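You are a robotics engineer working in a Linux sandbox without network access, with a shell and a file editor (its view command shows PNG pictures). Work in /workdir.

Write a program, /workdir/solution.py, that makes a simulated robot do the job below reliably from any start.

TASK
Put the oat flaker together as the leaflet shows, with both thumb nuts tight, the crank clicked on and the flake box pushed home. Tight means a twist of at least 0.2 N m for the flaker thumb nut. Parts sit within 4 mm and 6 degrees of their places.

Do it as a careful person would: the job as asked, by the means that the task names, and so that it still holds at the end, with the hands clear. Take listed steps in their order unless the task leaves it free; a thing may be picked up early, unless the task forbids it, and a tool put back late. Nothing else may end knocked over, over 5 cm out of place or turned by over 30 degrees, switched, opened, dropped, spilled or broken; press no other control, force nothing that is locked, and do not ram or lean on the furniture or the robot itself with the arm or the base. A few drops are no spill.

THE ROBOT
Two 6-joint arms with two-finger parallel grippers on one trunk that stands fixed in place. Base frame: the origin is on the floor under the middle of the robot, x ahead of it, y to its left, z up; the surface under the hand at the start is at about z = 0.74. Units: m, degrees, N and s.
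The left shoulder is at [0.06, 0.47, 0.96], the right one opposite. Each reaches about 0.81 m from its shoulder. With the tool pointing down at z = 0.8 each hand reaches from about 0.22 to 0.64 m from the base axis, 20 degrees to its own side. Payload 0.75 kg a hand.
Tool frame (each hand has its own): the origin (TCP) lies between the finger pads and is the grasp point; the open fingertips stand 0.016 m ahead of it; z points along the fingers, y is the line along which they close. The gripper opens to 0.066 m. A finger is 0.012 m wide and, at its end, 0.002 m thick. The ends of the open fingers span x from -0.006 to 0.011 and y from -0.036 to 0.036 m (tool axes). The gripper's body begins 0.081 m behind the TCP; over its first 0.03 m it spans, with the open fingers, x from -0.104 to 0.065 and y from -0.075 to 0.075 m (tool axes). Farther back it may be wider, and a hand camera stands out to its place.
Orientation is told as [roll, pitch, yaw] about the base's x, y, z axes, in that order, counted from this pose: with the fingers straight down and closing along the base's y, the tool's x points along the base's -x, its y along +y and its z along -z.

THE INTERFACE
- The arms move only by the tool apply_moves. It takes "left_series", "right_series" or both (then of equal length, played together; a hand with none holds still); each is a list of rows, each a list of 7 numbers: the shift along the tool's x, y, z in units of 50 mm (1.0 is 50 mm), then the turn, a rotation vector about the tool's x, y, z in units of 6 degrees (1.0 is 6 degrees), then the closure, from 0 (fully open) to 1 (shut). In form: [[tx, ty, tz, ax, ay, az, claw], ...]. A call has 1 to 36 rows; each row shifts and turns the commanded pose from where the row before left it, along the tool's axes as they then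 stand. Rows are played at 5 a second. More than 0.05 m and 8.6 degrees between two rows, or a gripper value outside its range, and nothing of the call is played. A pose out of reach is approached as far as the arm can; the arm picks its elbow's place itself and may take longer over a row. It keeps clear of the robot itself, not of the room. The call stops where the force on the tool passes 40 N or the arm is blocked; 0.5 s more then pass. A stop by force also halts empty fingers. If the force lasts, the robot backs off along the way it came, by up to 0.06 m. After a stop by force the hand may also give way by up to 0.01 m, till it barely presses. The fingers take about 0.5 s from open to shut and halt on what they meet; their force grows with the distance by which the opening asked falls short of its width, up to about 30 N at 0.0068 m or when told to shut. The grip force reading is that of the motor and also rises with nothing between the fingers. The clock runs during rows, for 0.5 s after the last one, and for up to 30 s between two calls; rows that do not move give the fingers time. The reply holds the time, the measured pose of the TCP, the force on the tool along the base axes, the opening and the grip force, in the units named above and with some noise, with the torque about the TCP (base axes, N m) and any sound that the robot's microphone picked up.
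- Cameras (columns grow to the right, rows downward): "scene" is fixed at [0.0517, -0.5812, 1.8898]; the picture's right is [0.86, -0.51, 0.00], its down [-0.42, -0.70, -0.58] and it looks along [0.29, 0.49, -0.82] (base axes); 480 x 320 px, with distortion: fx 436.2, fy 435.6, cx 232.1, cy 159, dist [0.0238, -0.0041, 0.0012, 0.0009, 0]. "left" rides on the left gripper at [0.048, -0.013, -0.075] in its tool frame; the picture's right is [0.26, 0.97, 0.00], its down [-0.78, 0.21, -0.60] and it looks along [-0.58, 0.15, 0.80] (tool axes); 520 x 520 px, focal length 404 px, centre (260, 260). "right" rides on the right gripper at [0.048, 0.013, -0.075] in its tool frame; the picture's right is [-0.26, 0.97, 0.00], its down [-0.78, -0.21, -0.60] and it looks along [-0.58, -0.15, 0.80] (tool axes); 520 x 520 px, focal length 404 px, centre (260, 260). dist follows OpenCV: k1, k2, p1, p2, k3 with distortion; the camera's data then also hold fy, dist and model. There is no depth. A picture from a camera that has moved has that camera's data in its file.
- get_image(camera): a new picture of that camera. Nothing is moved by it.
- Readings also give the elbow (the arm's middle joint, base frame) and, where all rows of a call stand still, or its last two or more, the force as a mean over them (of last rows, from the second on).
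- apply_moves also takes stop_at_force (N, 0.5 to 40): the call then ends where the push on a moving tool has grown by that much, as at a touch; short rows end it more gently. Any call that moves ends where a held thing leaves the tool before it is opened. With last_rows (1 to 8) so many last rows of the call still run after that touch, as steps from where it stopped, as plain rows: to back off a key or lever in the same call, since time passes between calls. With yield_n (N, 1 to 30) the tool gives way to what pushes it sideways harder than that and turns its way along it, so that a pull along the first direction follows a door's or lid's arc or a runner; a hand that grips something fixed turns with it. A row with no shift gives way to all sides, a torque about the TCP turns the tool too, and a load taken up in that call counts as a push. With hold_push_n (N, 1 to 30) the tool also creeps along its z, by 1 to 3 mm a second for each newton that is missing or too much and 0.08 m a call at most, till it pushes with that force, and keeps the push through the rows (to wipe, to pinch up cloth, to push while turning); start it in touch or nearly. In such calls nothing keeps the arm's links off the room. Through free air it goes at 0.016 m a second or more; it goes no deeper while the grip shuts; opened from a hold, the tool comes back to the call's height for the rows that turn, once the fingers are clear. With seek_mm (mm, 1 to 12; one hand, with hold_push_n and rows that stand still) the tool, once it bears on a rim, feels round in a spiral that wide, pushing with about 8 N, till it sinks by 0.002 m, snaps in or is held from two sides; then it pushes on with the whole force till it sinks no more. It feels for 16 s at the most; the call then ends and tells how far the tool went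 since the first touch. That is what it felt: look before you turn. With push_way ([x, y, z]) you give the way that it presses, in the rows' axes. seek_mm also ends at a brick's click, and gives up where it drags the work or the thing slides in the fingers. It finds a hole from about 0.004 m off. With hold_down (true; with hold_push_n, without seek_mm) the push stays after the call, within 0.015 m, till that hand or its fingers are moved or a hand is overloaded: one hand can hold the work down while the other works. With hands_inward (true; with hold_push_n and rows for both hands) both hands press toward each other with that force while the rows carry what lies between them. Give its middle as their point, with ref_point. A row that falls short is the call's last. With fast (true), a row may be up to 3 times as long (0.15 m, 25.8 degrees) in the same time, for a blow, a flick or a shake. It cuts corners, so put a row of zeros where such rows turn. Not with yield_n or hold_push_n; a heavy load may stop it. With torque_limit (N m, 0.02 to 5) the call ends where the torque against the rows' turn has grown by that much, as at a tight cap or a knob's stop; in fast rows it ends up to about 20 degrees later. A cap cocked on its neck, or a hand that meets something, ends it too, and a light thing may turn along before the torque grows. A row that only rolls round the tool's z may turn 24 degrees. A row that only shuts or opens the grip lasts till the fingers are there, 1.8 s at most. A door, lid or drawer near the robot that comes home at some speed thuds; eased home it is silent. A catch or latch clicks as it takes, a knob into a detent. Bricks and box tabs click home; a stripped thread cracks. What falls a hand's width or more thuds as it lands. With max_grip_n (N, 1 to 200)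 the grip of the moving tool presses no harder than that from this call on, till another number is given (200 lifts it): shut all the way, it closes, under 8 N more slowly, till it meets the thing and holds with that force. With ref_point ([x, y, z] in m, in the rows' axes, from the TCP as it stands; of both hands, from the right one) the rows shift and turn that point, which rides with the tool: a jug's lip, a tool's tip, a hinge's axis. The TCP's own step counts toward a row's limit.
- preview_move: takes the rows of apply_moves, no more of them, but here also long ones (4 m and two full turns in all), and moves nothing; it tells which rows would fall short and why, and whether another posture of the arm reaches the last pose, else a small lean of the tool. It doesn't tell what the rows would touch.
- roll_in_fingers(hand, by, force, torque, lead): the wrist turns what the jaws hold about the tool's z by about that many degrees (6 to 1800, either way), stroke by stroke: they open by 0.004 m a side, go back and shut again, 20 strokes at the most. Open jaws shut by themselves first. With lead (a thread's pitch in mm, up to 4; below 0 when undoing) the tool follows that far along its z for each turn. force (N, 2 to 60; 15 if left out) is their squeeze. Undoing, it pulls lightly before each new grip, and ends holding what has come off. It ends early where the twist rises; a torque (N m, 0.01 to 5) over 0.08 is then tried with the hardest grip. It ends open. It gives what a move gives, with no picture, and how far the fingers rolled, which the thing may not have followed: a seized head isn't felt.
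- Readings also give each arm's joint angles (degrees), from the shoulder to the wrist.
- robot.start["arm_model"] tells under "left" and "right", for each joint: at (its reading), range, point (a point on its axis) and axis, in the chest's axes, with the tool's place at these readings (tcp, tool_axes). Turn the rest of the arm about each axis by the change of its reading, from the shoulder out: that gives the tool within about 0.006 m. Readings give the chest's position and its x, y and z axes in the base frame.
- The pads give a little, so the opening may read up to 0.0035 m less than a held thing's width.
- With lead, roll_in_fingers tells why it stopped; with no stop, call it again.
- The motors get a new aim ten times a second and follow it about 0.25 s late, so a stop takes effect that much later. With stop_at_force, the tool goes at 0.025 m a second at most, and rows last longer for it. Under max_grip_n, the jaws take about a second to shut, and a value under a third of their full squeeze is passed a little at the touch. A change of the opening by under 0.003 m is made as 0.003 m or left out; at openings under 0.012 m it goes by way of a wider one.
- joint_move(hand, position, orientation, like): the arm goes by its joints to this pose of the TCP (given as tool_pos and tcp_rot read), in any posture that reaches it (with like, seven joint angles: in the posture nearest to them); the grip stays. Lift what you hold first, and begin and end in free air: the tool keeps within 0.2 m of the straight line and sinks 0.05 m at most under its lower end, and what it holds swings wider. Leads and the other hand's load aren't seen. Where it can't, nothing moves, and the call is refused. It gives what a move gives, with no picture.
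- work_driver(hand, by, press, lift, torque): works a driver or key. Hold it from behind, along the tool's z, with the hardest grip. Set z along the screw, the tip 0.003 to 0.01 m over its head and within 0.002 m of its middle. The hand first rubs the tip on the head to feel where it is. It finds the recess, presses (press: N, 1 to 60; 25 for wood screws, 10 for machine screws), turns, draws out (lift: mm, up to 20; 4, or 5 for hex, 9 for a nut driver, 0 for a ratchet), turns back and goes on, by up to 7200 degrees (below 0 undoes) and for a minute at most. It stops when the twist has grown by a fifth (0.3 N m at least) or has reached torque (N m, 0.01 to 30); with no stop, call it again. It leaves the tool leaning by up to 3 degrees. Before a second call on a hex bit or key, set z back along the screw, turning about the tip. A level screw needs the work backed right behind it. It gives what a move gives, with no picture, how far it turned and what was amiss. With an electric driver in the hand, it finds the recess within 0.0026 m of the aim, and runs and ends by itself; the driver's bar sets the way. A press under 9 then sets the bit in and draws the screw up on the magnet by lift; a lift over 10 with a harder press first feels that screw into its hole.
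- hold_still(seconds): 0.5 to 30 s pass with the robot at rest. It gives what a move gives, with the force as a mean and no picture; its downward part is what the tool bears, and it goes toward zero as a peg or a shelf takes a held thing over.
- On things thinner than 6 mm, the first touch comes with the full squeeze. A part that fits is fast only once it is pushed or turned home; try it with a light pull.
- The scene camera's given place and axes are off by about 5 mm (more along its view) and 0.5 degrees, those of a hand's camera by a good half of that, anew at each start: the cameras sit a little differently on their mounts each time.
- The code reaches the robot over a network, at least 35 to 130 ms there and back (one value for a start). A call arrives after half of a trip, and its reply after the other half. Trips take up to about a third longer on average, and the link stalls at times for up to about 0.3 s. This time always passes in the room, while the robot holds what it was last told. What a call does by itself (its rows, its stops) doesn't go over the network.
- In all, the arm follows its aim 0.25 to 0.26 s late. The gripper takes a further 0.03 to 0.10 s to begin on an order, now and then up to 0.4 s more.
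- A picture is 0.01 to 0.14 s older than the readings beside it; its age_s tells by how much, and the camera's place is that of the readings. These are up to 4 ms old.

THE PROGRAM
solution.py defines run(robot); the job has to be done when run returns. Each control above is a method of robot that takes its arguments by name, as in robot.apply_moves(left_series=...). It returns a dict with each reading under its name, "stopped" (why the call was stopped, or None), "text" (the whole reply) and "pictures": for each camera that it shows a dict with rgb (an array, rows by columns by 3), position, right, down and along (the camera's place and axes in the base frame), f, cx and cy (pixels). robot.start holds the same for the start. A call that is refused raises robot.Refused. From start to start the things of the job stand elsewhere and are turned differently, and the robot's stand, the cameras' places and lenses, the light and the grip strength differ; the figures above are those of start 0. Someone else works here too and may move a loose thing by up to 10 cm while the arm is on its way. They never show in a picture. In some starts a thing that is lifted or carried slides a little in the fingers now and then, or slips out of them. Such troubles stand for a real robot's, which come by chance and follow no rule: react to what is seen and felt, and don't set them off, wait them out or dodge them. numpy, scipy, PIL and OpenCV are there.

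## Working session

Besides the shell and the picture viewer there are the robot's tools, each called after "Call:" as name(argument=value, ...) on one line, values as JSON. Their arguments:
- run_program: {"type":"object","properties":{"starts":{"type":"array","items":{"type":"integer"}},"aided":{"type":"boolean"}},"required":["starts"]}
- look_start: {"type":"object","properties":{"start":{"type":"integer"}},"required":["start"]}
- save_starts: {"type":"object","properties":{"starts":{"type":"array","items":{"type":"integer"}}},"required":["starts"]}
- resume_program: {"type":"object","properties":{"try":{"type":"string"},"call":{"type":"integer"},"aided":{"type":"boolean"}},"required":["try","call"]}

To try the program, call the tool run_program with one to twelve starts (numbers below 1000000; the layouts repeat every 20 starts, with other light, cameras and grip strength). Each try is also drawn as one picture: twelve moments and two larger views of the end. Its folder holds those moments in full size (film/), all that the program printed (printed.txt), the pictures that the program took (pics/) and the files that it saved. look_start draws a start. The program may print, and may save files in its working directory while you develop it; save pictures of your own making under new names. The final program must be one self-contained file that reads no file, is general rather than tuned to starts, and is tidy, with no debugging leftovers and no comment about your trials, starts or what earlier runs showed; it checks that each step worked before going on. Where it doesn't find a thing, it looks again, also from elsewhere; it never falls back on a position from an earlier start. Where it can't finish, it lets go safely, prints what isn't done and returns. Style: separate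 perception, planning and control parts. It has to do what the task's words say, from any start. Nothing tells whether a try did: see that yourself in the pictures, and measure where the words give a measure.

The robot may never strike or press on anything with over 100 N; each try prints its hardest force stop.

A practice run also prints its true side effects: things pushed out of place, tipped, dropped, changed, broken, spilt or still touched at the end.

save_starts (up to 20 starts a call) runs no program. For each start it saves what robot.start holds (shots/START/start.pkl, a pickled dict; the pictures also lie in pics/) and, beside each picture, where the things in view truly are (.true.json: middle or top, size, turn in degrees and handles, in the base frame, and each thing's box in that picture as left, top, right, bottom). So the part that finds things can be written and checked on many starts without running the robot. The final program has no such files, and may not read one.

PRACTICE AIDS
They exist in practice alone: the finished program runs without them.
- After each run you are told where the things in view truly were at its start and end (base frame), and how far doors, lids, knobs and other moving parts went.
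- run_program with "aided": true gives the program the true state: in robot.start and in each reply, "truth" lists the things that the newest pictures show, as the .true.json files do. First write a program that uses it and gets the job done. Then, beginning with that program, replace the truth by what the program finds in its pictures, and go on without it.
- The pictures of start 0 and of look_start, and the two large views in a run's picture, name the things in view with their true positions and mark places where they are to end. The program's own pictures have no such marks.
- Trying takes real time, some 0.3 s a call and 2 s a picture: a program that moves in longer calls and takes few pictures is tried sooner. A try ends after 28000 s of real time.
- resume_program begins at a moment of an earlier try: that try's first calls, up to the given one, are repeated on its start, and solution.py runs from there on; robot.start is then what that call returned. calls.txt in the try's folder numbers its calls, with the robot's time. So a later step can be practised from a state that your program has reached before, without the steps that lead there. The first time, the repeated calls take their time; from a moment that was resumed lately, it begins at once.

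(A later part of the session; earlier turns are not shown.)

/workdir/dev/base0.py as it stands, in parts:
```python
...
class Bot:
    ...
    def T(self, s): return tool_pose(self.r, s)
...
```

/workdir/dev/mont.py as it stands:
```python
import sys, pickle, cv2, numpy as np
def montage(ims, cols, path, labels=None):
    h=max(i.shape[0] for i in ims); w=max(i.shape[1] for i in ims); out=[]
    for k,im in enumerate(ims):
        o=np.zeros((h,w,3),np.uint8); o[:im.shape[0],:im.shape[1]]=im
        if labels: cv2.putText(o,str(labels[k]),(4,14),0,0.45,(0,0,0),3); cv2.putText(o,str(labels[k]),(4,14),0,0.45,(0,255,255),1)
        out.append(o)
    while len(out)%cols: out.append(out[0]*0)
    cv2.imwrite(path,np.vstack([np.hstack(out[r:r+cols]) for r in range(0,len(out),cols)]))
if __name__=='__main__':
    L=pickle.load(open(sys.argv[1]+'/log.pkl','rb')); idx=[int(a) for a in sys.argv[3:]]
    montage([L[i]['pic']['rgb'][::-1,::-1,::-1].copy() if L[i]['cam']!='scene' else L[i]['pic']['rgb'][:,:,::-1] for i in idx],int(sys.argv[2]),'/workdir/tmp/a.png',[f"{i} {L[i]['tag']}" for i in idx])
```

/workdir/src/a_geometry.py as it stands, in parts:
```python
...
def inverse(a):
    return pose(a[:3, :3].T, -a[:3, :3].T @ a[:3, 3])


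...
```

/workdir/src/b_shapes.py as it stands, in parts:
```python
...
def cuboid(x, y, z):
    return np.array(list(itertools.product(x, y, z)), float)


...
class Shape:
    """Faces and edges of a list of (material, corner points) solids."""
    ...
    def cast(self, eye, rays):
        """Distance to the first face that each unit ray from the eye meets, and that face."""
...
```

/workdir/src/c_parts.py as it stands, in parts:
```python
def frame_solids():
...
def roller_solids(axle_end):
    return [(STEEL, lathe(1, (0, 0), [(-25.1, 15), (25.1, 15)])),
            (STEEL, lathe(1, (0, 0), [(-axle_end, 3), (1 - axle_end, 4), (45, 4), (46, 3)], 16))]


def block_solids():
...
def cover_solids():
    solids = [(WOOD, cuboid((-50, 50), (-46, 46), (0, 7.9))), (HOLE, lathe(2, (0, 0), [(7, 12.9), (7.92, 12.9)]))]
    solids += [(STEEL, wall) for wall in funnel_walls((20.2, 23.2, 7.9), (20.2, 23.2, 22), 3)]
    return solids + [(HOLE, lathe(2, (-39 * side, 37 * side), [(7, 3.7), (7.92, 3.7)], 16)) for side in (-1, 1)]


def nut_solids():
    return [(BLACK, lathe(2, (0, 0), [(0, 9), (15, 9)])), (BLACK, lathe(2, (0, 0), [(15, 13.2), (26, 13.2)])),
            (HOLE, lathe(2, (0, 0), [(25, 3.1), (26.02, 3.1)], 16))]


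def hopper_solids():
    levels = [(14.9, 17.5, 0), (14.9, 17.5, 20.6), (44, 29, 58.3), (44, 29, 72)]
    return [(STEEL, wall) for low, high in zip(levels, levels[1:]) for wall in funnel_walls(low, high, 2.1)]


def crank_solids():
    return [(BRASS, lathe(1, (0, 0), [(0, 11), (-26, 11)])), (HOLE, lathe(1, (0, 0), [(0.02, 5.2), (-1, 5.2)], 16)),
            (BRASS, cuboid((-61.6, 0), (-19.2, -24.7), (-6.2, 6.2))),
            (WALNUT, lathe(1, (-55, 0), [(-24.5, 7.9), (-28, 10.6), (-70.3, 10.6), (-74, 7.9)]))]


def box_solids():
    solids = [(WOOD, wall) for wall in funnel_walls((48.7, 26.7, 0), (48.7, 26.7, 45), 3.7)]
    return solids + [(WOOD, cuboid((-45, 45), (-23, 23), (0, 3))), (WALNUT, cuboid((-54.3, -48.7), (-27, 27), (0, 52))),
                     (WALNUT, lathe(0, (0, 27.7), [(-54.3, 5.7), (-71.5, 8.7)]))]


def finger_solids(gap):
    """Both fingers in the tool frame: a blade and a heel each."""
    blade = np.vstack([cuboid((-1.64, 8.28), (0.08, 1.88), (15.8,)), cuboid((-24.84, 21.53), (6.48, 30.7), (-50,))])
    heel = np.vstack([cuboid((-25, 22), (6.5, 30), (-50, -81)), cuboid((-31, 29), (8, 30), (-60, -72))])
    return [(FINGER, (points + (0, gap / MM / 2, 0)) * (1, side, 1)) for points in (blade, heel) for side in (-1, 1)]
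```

View /workdir/tmp/a.jpg

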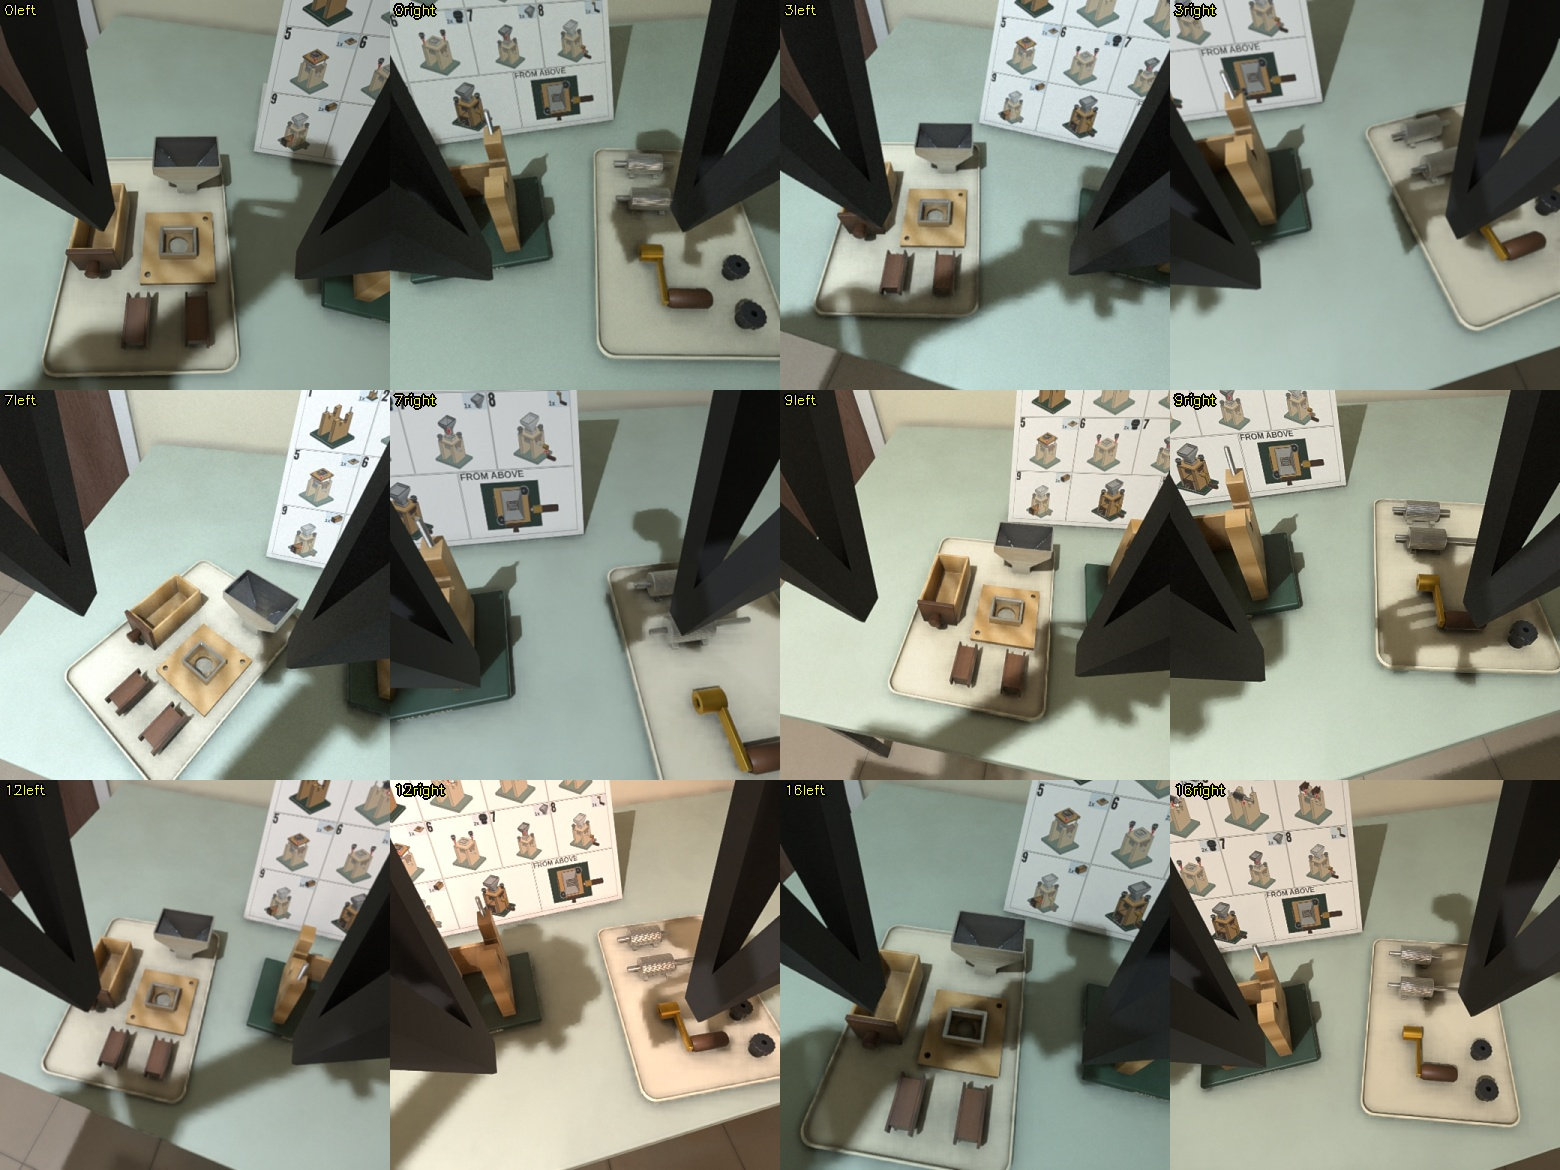

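```bash
cd /workdir
cat > dev/m7.py <<'E'
from pm import *
exec(open('/workdir/src/c_parts.py').read())
np.set_printoptions(precision=2,suppress=True,linewidth=200)
SH={k:Shape(v) for k,v in dict(frame=frame_solids(),short=roller_solids(46),long=roller_solids(76),block=block_solids(),cover=cover_solids(),nut=nut_solids(),hopper=hopper_solids(),crank=crank_solids(),box=box_solids()).items()}
mounts=pickle.load(open('/workdir/tmp/mounts.pkl','rb')); D=pickle.load(open('/workdir/tmp/starts.pkl','rb'))
tray=Shape([(9,cuboid((-140,140),(-95,95),(0,3.5)))]); fing=Shape(finger_solids(.066))
g=np.arange(1,520,3); uu,vv=np.meshgrid(g,g); rays=np.c_[(uu.ravel()-C0)/F,(vv.ravel()-C0)/F,np.ones(uu.size)]; rays/=np.linalg.norm(rays,axis=1)[:,None]
out={}
for (st,s),d in D.items():
    rgb=pickle.load(open(f'/workdir/shots/{st}/start.pkl','rb'))['pictures'][s]['rgb']; Ci=inverse(d['cam'])
    items=[(SH[n],Ci@T) for (n,_),T in d['things'].items()]+[(tray,Ci@T) for T in d['trays'].values()]+[(fing,inverse(mounts[st,s]))]
    dist=np.full(len(rays),9.); mat=np.zeros(len(rays),int)
    for sh,Ts in items:
        dd,fc=sh.cast(inverse(Ts)[:3,3],rays@Ts[:3,:3]); h=dd<dist; dist[h]=dd[h]; mat[h]=sh.materials[fc[h]]
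    mat=mat.reshape(uu.shape).astype('uint8'); ok=cv2.erode(mat,np.ones((3,3)))==cv2.dilate(mat,np.ones((3,3)))
    im=cv2.GaussianBlur(rgb.astype('float32'),(0,0),1)[vv,uu]
    out[st,s]={m:im[ok&(mat==m)] for m in range(10)}
pickle.dump(out,open('/workdir/tmp/colours.pkl','wb'))
names='BG WOOD WALNUT GREEN BRASS BLACK STEEL HOLE FINGER TRAY'.split()
def f(c): l=np.log(c+8); return np.c_[l[:,0]-l[:,1],l[:,1]-l[:,2],l[:,1]]
ref={k:np.median(f(v[0]),0) for k,v in out.items()}; R=np.array(list(ref.values())); print('bg',R.mean(0),R.std(0),R.min(0),R.max(0))
for m in range(10):
    A=np.vstack([f(v[m])-ref[k]+R.mean(0)*[1,1,0] for k,v in out.items()]); M=np.array([np.median(f(v[m]),0)-ref[k] for k,v in out.items() if len(v[m])>10])
    if len(M): print(names[m],len(A),*np.percentile(A,[2,16,50,84,98],axis=0).T,'between',M.std(0))
im=np.full((800,1600,3),255,'uint8'); cols=[(200,200,200),(0,160,255),(30,30,160),(0,140,0),(0,220,220),(0,0,0),(255,100,0),(255,0,255),(128,128,128),(200,160,255)]
for m in (0,9,6,1,2,3,4,5):
    A=np.vstack([f(v[m])-ref[k]+R.mean(0)*[1,1,0] for k,v in out.items()]); A=A[np.random.permutation(len(A))[:5000]]
    for a in A: cv2.circle(im,(int(400+a[0]*450),int(650-a[1]*450)),0,cols[m]); cv2.circle(im,(int(1400+a[2]*230),int(650-a[1]*450)),0,cols[m])
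cv2.imwrite('/workdir/tmp/a.jpg',im)
E
cd dev && python m7.py
```

```text
bg [-0.06  0.07  5.2 ] [0.04 0.03 0.12] [-0.13  0.01  4.9 ] [0.04 0.13 5.43]
BG 724160 [-0.12 -0.08 -0.06  0.01  0.11] [0.01 0.03 0.07 0.12 0.22] [-0.95 -0.36  0.    0.14  0.24] between [0. 0. 0.]
WOOD 25811 [0.13 0.16 0.19 0.25 0.34] [0.27 0.31 0.37 0.46 0.62] [-1.51 -0.88 -0.44 -0.12 -0.02] between [0.02 0.03 0.2 ]
WALNUT 9049 [0.14 0.21 0.26 0.31 0.34] [0.11 0.16 0.23 0.32 0.36] [-1.65 -1.41 -1.   -0.67 -0.58] between [0.03 0.05 0.26]
GREEN 14718 [-0.33 -0.28 -0.18 -0.06  0.01] [0.08 0.13 0.17 0.25 0.34] [-1.78 -1.51 -1.16 -0.78 -0.59] between [0.08 0.04 0.24]
BRASS 996 [0.21 0.25 0.28 0.31 0.35] [0.73 0.91 1.1  1.21 1.35] [-1.09 -0.89 -0.7  -0.47 -0.29] between [0.02 0.06 0.15]
BLACK 1185 [-0.05 -0.03 -0.01  0.02  0.06] [-0.04 -0.01  0.01  0.08  0.16] [-1.75 -1.39 -1.25 -1.14 -0.98] between [0.01 0.04 0.12]
STEEL 13293 [-0.05 -0.03  0.02  0.05  0.09] [-0.03  0.    0.06  0.14  0.19] [-1.17 -0.99 -0.67 -0.23 -0.14] between [0.03 0.04 0.2 ]
HOLE 389 [-0.03 -0.01  0.01  0.05  0.16] [0.06 0.07 0.08 0.16 0.31] [-1.73 -0.94 -0.21 -0.17 -0.13] between [0.04 0.06 0.4 ]
FINGER 215116 [-0.07 -0.02  0.01  0.04  0.11] [-0.01  0.06  0.1   0.13  0.16] [-2.38 -2.05 -1.59 -1.31 -0.22] between [0.01 0.01 0.08]
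TRAY 89733 [-0.02  0.01  0.03  0.07  0.11] [0.06 0.09 0.11 0.21 0.26] [-0.98 -0.55  0.03  0.13  0.22] between [0.02 0.02 0.1 ]
```

View /workdir/tmp/a.jpg

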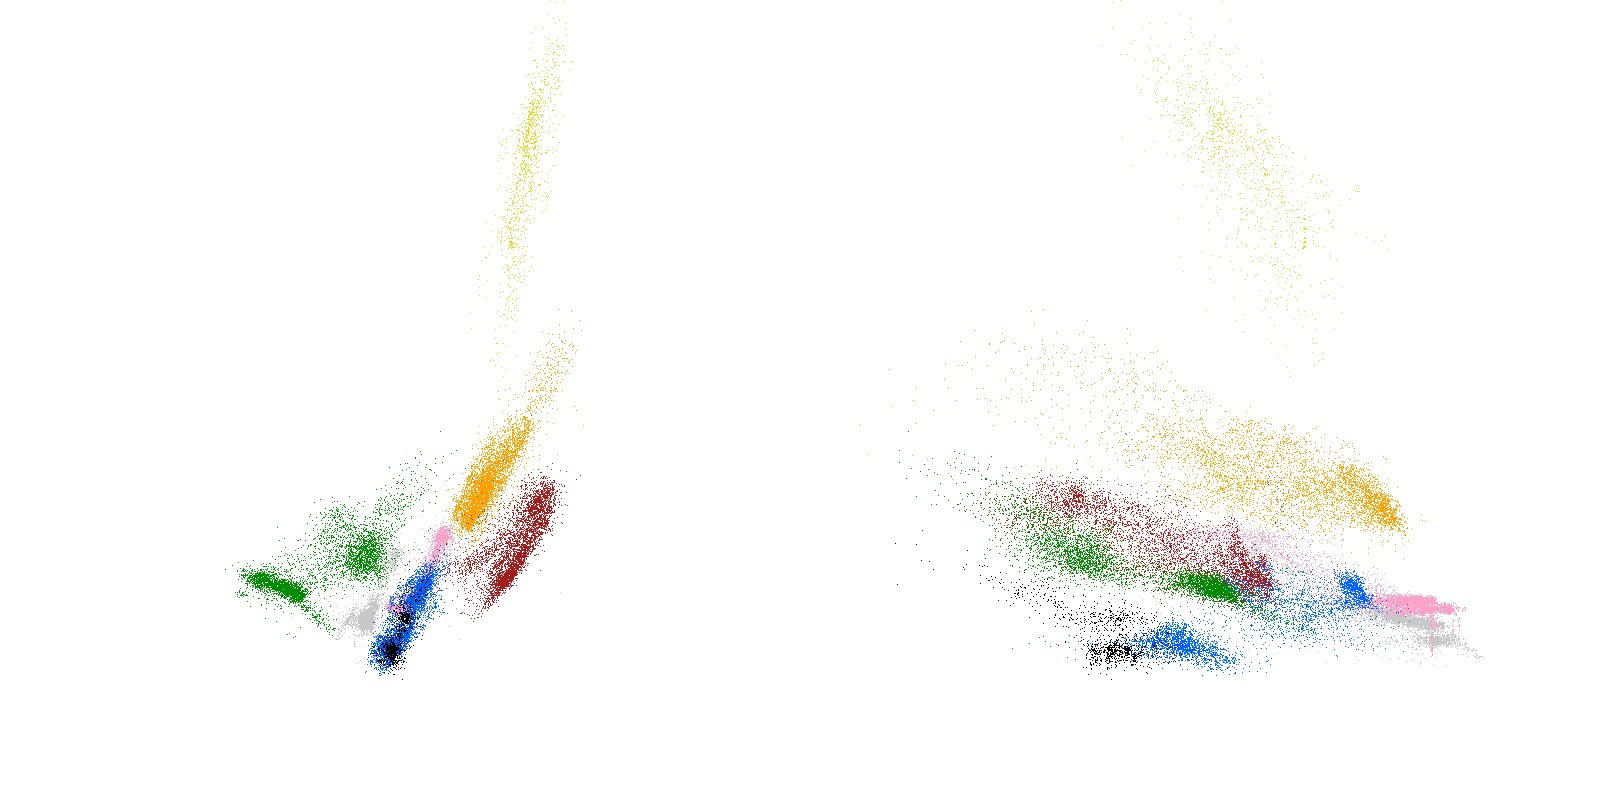

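```bash
cd /workdir && cat > dev/m8.py <<'E'
from pm import *
exec(open('/workdir/src/c_parts.py').read())
np.set_printoptions(precision=3,suppress=True,linewidth=200)
out=pickle.load(open('/workdir/tmp/colours.pkl','rb'))
names='BG WOOD WALNUT GREEN BRASS BLACK STEEL HOLE FINGER TRAY'.split()
def f(c):
    l=np.log(c+8); a,b,L=l[...,0]-l[...,1],l[...,1]-l[...,2],l[...,1]
    return np.stack([a-.47*b,b+.15*L,L],-1)
ref={k:np.median(f(v[0]),0) for k,v in out.items()}
for m in range(10):
    A=np.vstack([f(v[m])-ref[k] for k,v in out.items()]); M=np.array([np.median(f(v[m]),0)-ref[k] for k,v in out.items() if len(v[m])>10])
    print(names[m],*np.percentile(A,[2,16,50,84,98],axis=0).T.round(2),'between',M.std(0))
L=pickle.load(open('/workdir/runs/004_start15/log.pkl','rb'))
print(L[0]['pic'].keys())
for i in range(0,57,2):
    x=f(cv2.GaussianBlur(L[i]['pic']['rgb'].astype('float32'),(0,0),2)).reshape(-1,3); o=np.argsort(x[:,2]); print(i,L[i]['cam'],x[o[-30000:-3000]].mean(0),x[o[3000:30000]].mean(0),L[i]['pic']['rgb'].mean((0,1)).round(), L[i]['pic']['position'],L[i]['pic']['along'])
E
cd dev && python m8.py
```

```text
BG [-0.03 -0.01  0.    0.09  0.12] [-0.09 -0.03  0.    0.02  0.06] [-0.95 -0.36  0.    0.14  0.24] between [0. 0. 0.]
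WOOD [0.09 0.11 0.13 0.15 0.17] [0.12 0.19 0.24 0.29 0.36] [-1.51 -0.88 -0.44 -0.12 -0.02] between [0.01  0.027 0.195]
WALNUT [0.16 0.23 0.26 0.28 0.3 ] [-0.08 -0.04  0.01  0.06  0.1 ] [-1.65 -1.41 -1.   -0.67 -0.58] between [0.009 0.023 0.255]
GREEN [-0.29 -0.24 -0.16 -0.07 -0.02] [-0.12 -0.08 -0.06 -0.03  0.02] [-1.78 -1.51 -1.16 -0.78 -0.59] between [0.065 0.018 0.244]
BRASS [-0.21 -0.17 -0.13 -0.07 -0.01] [0.59 0.77 0.92 1.02 1.15] [-1.09 -0.89 -0.7  -0.47 -0.29] between [0.02  0.042 0.148]
BLACK [0.05 0.07 0.08 0.09 0.11] [-0.3  -0.27 -0.24 -0.18 -0.15] [-1.75 -1.39 -1.25 -1.14 -0.98] between [0.005 0.026 0.119]
STEEL [0.06 0.07 0.09 0.1  0.13] [-0.24 -0.21 -0.08  0.02  0.06] [-1.17 -0.99 -0.67 -0.23 -0.14] between [0.009 0.072 0.202]
HOLE [0.06 0.07 0.08 0.09 0.13] [-0.06 -0.03 -0.02 -0.01  0.02] [-1.73 -0.94 -0.21 -0.17 -0.13] between [0.011 0.01  0.404]
FINGER [-0.01  0.04  0.07  0.1   0.17] [-0.35 -0.27 -0.22 -0.17 -0.01] [-2.38 -2.05 -1.59 -1.31 -0.22] between [0.007 0.011 0.081]
TRAY [0.06 0.07 0.08 0.08 0.1 ] [-0.02  0.02  0.04  0.06  0.1 ] [-0.98 -0.55  0.03  0.13  0.22] between [0.004 0.007 0.102]
dict_keys(['position', 'right', 'down', 'along', 'f', 'cx', 'cy', 'age_s', 'rgb'])
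0 left [-0.048  0.873  5.473] [-0.09   0.749  3.583] [128. 130. 114.] [0.351 0.098 1.043] [ 0.575  0.16  -0.802]
2 left [-0.118  0.918  5.423] [-0.071  0.706  3.696] [131. 135. 115.] [0.44  0.254 1.044] [ 0.151 -0.572 -0.806]
4 left [-0.116  0.885  5.342] [-0.097  0.759  3.608] [117. 121. 103.] [0.449 0.153 1.046] [ 0.149 -0.174 -0.973]
6 left [-0.051  0.875  5.442] [-0.08   0.689  3.54 ] [130. 133. 115.] [0.272 0.276 1.002] [ 0.716 -0.499 -0.489]
8 left [-0.054  0.87   5.414] [-0.077  0.736  3.455] [112. 113.  96.] [0.41  0.034 1.025] [ 0.346  0.494 -0.798]
10 left [-0.062  0.929  5.361] [-0.061  0.7    3.505] [95. 88. 69.] [0.287 0.334 0.879] [ 0.591  0.125 -0.797]
12 left [-0.127  0.903  5.356] [-0.048  0.716  3.498] [99. 97. 79.] [0.344 0.41  0.878] [ 0.029 -0.596 -0.802]
14 left [-0.057  0.916  5.491] [-0.061  0.721  3.597] [109. 104.  84.] [0.349 0.333 0.895] [ 0.145  0.111 -0.983]
16 left [-0.053  0.926  5.512] [-0.067  0.709  3.676] [121. 116.  95.] [0.36  0.347 0.916] [ 0.591  0.125 -0.797]
18 left [-0.094  0.922  5.447] [-0.057  0.741  3.697] [121. 118.  96.] [0.435 0.449 0.914] [ 0.027 -0.596 -0.803]
20 left [-0.044  0.911  5.441] [-0.051  0.723  3.533] [104.  99.  81.] [0.444 0.345 0.934] [ 0.136  0.115 -0.984]
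22 left [-0.055  0.898  5.418] [-0.073  0.682  3.582] [115. 115.  98.] [0.46  0.33  0.953] [ 0.583  0.128 -0.803]
24 left [-0.075  0.903  5.44 ] [-0.076  0.702  3.692] [115. 116.  98.] [0.541 0.439 0.947] [ 0.026 -0.597 -0.801]
26 left [-0.099  0.928  5.437] [-0.07   0.668  3.666] [124. 125. 106.] [0.507 0.242 0.933] [ 0.248  0.68  -0.69 ]
28 left [-0.115  0.898  5.415] [-0.047  0.757  3.474] [115. 115.  97.] [0.383 0.519 0.946] [ 0.473 -0.367 -0.801]
30 left [-0.096  0.922  5.42 ] [-0.075  0.691  3.544] [115. 114.  94.] [0.47  0.659 0.92 ] [-0.033 -0.878 -0.478]
32 left [-0.068  0.903  5.49 ] [-0.063  0.701  3.547] [129. 127. 108.] [0.418 0.349 0.931] [ 0.253  0.673 -0.695]
34 right [-0.     0.939  5.467] [-0.027  0.717  3.628] [151. 143. 121.] [ 0.451 -0.203  0.882] [ 0.478  0.347 -0.807]
36 right [-0.016  0.963  5.517] [-0.052  0.748  3.755] [175. 165. 139.] [ 0.501 -0.323  0.871] [ 0.066  0.877 -0.476]
38 right [-0.008  0.968  5.445] [-0.024  0.727  3.668] [156. 148. 123.] [ 0.372 -0.147  0.905] [ 0.583 -0.139 -0.8  ]
40 right [-0.007  0.951  5.467] [-0.039  0.752  3.605] [156. 148. 124.] [ 0.429 -0.243  0.9  ] [ 0.1    0.595 -0.798]
42 right [-0.012  0.974  5.377] [-0.007  0.705  3.651] [138. 130. 106.] [ 0.425 -0.094  0.906] [ 0.161 -0.564 -0.81 ]
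44 right [-0.027  0.964  5.384] [-0.026  0.722  3.487] [131. 124. 102.] [ 0.28  -0.191  0.883] [ 0.488  0.342 -0.803]
46 right [-0.029  0.971  5.45 ] [-0.03   0.73   3.604] [148. 139. 115.] [ 0.328 -0.307  0.871] [ 0.073  0.876 -0.476]
48 right [-0.014  0.991  5.436] [-0.016  0.707  3.692] [148. 141. 117.] [ 0.322 -0.081  0.881] [ 0.15  -0.573 -0.806]
50 right [-0.013  0.989  5.461] [-0.021  0.723  3.612] [150. 143. 120.] [ 0.28  -0.205  0.873] [ 0.587 -0.138 -0.798]
52 right [-0.06   0.972  5.529] [-0.033  0.743  3.665] [152. 147. 123.] [ 0.323 -0.281  0.867] [ 0.102  0.6   -0.793]
54 right [-0.014  0.968  5.383] [-0.013  0.735  3.614] [139. 133. 112.] [ 0.335 -0.206  0.884] [ 0.14  -0.113 -0.984]
56 right [-0.035  0.971  5.399] [-0.026  0.709  3.605] [137. 130. 106.] [ 0.355 -0.095  0.878] [-0.148 -0.811 -0.566]
```

```bash
cd /workdir
ls runs; cut -c1-420 runs/007*/printed.txt | head -40; python - <<'E'
import pickle,numpy as np
S=pickle.load(open('/workdir/shots/0/start.pkl','rb'))
print({k:v for k,v in S.items() if k not in('pictures','text')})
E
```

```text
002_start7
003_start15
004_start15
005_start15
006_start15
007_start14
jm t=77.2 right p=[0.3795, -0.0528, 0.7927] err=[-5.5 -2.8 -7.3] rot=[-0.7  0.5  0.3] F=[-3.0, -3.5, 0.6] M=[0.1, -0.05, -0.02] gap=0.0659 g=0.0 q=[52.6, 46.5, 0.0, 69.3, 0.0, 65.1, 22.2] stop=None
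zero t=78.4 right p=[0.3806, -0.0534, 0.7921] err=[-4.4 -3.4 -7.9] rot=[-1.1  0.6  0.3] F=[-2.1, -2.7, -0.2] M=[0.0, 0.02, -0.02] gap=0.0 g=23.0 q=[52.5, 46.9, 0.0, 68.8, -0.2, 65.6, 22.2] stop=None
touch t=80.5 right p=[0.382, -0.0507, 0.7721] err=[-3.  -0.7 52.1] rot=[-0.7  0.2 -0.2] F=[-3.2, -1.5, 3.1] M=[0.74, -0.74, -0.08] gap=0.0 g=22.3 q=[52.6, 49.0, 0.0, 68.8, -0.3, 62.9, 22.9] stop=stopped in row 7 (right hand): the force on the tool changed by as much as was asked; the commanded pose now lies on the row's line, as far along as the tool got
t: 80.5
left_tool_pos: [0.3313, 0.3994, 1.0492]
left_tcp_rot: [-0.4, 0.1, 0.0]
left_ft_force: [0.2, -0.4, -1.1]
left_moment: [0.0, -0.03, 0.0]
left_finger_gap: 0.0659
left_gripper_force: 0.2
left_joint angles: [14.3, -14.8, 0.0, 107.9, 0.4, 86.9, 14.2]
left_elbow: [0.041, 0.4751, 1.2652]
right_tool_pos: [0.382, -0.0507, 0.7721]
right_tcp_rot: [-0.5, 0.5, 29.8]
right_ft_force: [-3.2, -1.5, 3.1]
right_moment: [0.74, -0.74, -0.08]
right_finger_gap: 0.0
right_gripper_force: 22.3
right_joint angles: [52.6, 49.0, 0.0, 68.8, -0.3, 62.9, 22.9]
right_elbow: [0.2211, -0.259, 1.1119]
right joints allow a turn about the tool's z of: [150.0, -190.0]
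chest position: [0.0002, -0.0001, 0.96]
chest axes: [[1.0, 0.0, 0.0002], [0.0, 1.0, 0.0001], [-0.0002, -0.0001, 1.0]]
stopped in row 7 (right hand): the force on the tool changed by as much as was asked; the commanded pose now lies on the row's line, as far along as the tool got
zero t=81.2 right p=[0.3812, -0.0517, 0.7723] err=[-0.8 -1.   0.2] rot=[-0.2  0.2  0.5] F=[0.6, 1.0, -0.3] M=[0.05, -0.08, -0.04] gap=0.0 g=22.8 q=[52.6, 49.0, 0.0, 68.8, -0.3, 63.2, 22.3] stop=None
 t=83.0 right p=[0.3827, -0.0555, 0.8364] err=[ -2.3  -5.5 -13.6] rot=[-1.9  1.7  0.4] F=[0.1, 0.6, -2.0] M=[0.05, -0.09, 0.02] gap=0.0 g=22.6 q=[52.1, 43.9, 0.0, 65.4, 0.2, 73.2, 21.6] stop=None
 t=84.8 right p=[0.3863, -0.0517, 0.7775] err=[ 1.3 -1.7  7.5] rot=[0.2 0.1 0.5] F=[0.7, 1.1, 1.1] M=[-0.05, 0.01, 0.0] gap=0.0 g=22.5 q=[52.0, 48.4, 0.0, 68.9, 0.2, 62.7, 21.4] stop=None
push t=88.3 right p=[0.3861, -0.0519, 0.7732] err=[ 1.1 -1.9  3.2] rot=[0.2 0.1 0.3] F=[-2.4, -3.6, 3.2] M=[0.38, -0.41, -0.04] gap=0.0 g=22.4 q=[52.0, 48.7, 0.0, 69.1, 0.2, 62.1, 21.5] stop=None
ht_gripper_force: 22.4
right_joint angles: [52.0, 48.7, 0.0, 69.1, 0.2, 62.1, 21.5]
right_elbow: [0.2229, -0.2612, 1.113]
right joints allow a turn about the tool's z of: [150.0, -190.0]
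chest position: [0.0002, 0.0, 0.96]
chest axes: [[1.0, 0.0, 0.0001], [0.0, 1.0, 0.0001], [-0.0001, -0.0001, 1.0]]
zero t=89.1 right p=[0.3861, -0.052, 0.7731] err=[ 1.1 -2.   3.1] rot=[0.2 0.1 0.3] F=[-2.5, -3.3, 3.5] M=[0.41, -0.5, -0.06] gap=0.0 g=23.0 q=[52.0, 48.8, 0.0, 69.1, 0.2, 62.1, 21.5] stop=None
 t=90.8 right p=[0.3827, -0.0565, 0.8322] err=[ -2.3  -6.5 -17.8] rot=[-1.6  1.5  0.5] F=[0.1, -1.0, -1.2] M=[0.09, -0.06, 0.01] gap=0.0 g=22.9 q=[52.0, 43.8, 0.0, 66.5, 0.2, 71.9, 21.4] stop=None
 t=92.2 right p=[0.3871, -0.0516, 0.8011] err=[ 2.1 -1.6  1.1] rot=[0.1 0.2 0.5] F=[0.3, 0.6, 0.3] M=[-0.08, 0.09, 0.0] gap=0.0 g=22.7 q=[51.9, 46.2, 0.0, 68.1, 0.2, 65.7, 21.3] stop=None
 t=94.0 right p=[0.3278, -0.056, 0.9349] err=[  2.8  -6.  -15.1] rot=[-1.4  1.2 -0.2] F=[0.7, 0.9, -1.4] M=[0.14, -0.05, 0.01] gap=0.0659 g=0.1 q=[57.0, 30.6, 0.0, 69.6, 0.3, 81.6, 17.2] stop=None
 t=96.2 right p=[0.4271, -0.0616, 0.8581] err=[ 2.1 -4.6  1.1] rot=[-0.1  0.6  0.3] F=[-0.4, -0.7, 1.0] M=[-0.1, 0.07, -0.06] gap=0.0531 g=0.1 q=[56.6, 35.5, 0.0, 81.8, -32.1, 50.2, 74.5] stop=None
 t=98.8 right p=[0.4845, -0.0548, 0.7854] err=[-10.5   2.2  -1.6] rot=[-0.4  0.8  1.2] F=[-8.3, -5.4, 2.7] M=[0.14, -0.32, 0.12] gap=0.0531 g=0.1 q=[51.7, 49.8, 0.0, 69.9, -32.0, 45.9, 70.1] stop=None
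{'stopped': None, 't': 0.0, 'left_tool_pos': [0.3789, 0.2427, 1.0332], 'left_tcp_rot': [0.5, 0.7, -0.2], 'left_ft_force': [0.2, 0.8, 0.0], 'left_moment': [0.02, -0.02, -0.01], 'left_finger_gap': 0.066, 'left_gripper_force': 0.1, 'left_joint angles': [35.5, 6.9, 0.0, 86.5, 0.0, 87.5, 35.2], 'left_elbow': [0.1371, 0.4149, 1.251], 'right_tool_pos': [0.3472, -0.0588, 1.017], 'right_tcp_rot': [-0.7, 0.7, 0.4], 'right_ft_force': [0.5, 0.5, -0.4], 'right_moment': [0.0, -0.01, -0.02], 'right_finger_gap': 0.066, 'right_gripper_force': 0.0, 'right_joint angles': [55.0, 31.3, 0.0, 52.7, 0.2, 97.0, 54.6], 'right_elbow': [0.1781, -0.3011, 1.185], 'chest position': [-0.0, 0.0001, 0.9599], 'chest axes': [[1.0, 0.0, 0.0], [0.0, 1.0, 0.0], [0.0, 0.0, 1.0]], 'arm_model': {'left': {'at': [35.47, 6.88, 0.0, 86.52, -0.02, 87.47, 35.25], 'range': [[-175.0, 175.0], [-104.0, 70.0], [0.0, 0.0], [2.0, 178.0], [-175.0, 175.0], [-105.0, 126.0], [-175.0, 175.0]], 'point': [[0.06, 0.47, -0.048], [0.06, 0.47, 0.0], [0.06, 0.47, 0.0], [0.1374, 0.4148, 0.2907], [0.3, 0.299, 0.2788], [0.3813, 0.241, 0.2729], [0.38, 0.242, 0.1682]], 'axis': [[0.0, 0.0, -1.0], [0.5803, 0.8144, 0.0], [0.0, 0.0, 0.0], [0.5803, 0.8144, 0.0], [-0.813, 0.5793, 0.0593], [0.5803, 0.8144, 0.0003], [0.0121, -0.009, 0.9999]], 'slides': [False, False, False, False, False, False, False], 'tcp': [0.3789, 0.2428, 0.0732], 'tool_axes': [[-0.9999, 0.0032, 0.0114], [0.0033, 1.0, 0.009], [-0.0113, 0.009, -0.9999]]}, 'right': {'at': [55.01, 31.28, 0.0, 52.73, 0.19, 96.97, 54.63], 'range': [[-175.0, 175.0], [-104.0, 70.0], [0.0, 0.0], [2.0, 178.0], [-175.0, 175.0], [-105.0, 126.0], [-175.0, 175.0]], 'point': [[0.06, -0.47, -0.0481], [0.06, -0.47, 0.0], [0.06, -0.47, 0.0], [0.1785, -0.3007, 0.2255], [0.2926, -0.1378, 0.2464], [0.3496, -0.0563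, 0.2568], [0.3483, -0.0575, 0.1521]], 'axis': [[0.0, 0.0, 1.0], [-0.8192, 0.5734, 0.0], [0.0, 0.0, 0.0], [-0.8192, 0.5734, 0.0], [0.5703, 0.8148, 0.1044], [-0.8194, 0.5732, 0.0033], [-0.0124, -0.012, -0.9999]], 'slides': [False, False, False, False, False, False, False], 'tcp': [0.3472, -0.0587, 0.0571], 'tool_axes': [[-0.9999, -0.0062, 0.0117], [-0.0063, 0.9999, -0.0119], [-0.0116, -0.012, -0.9999]]}}}
```

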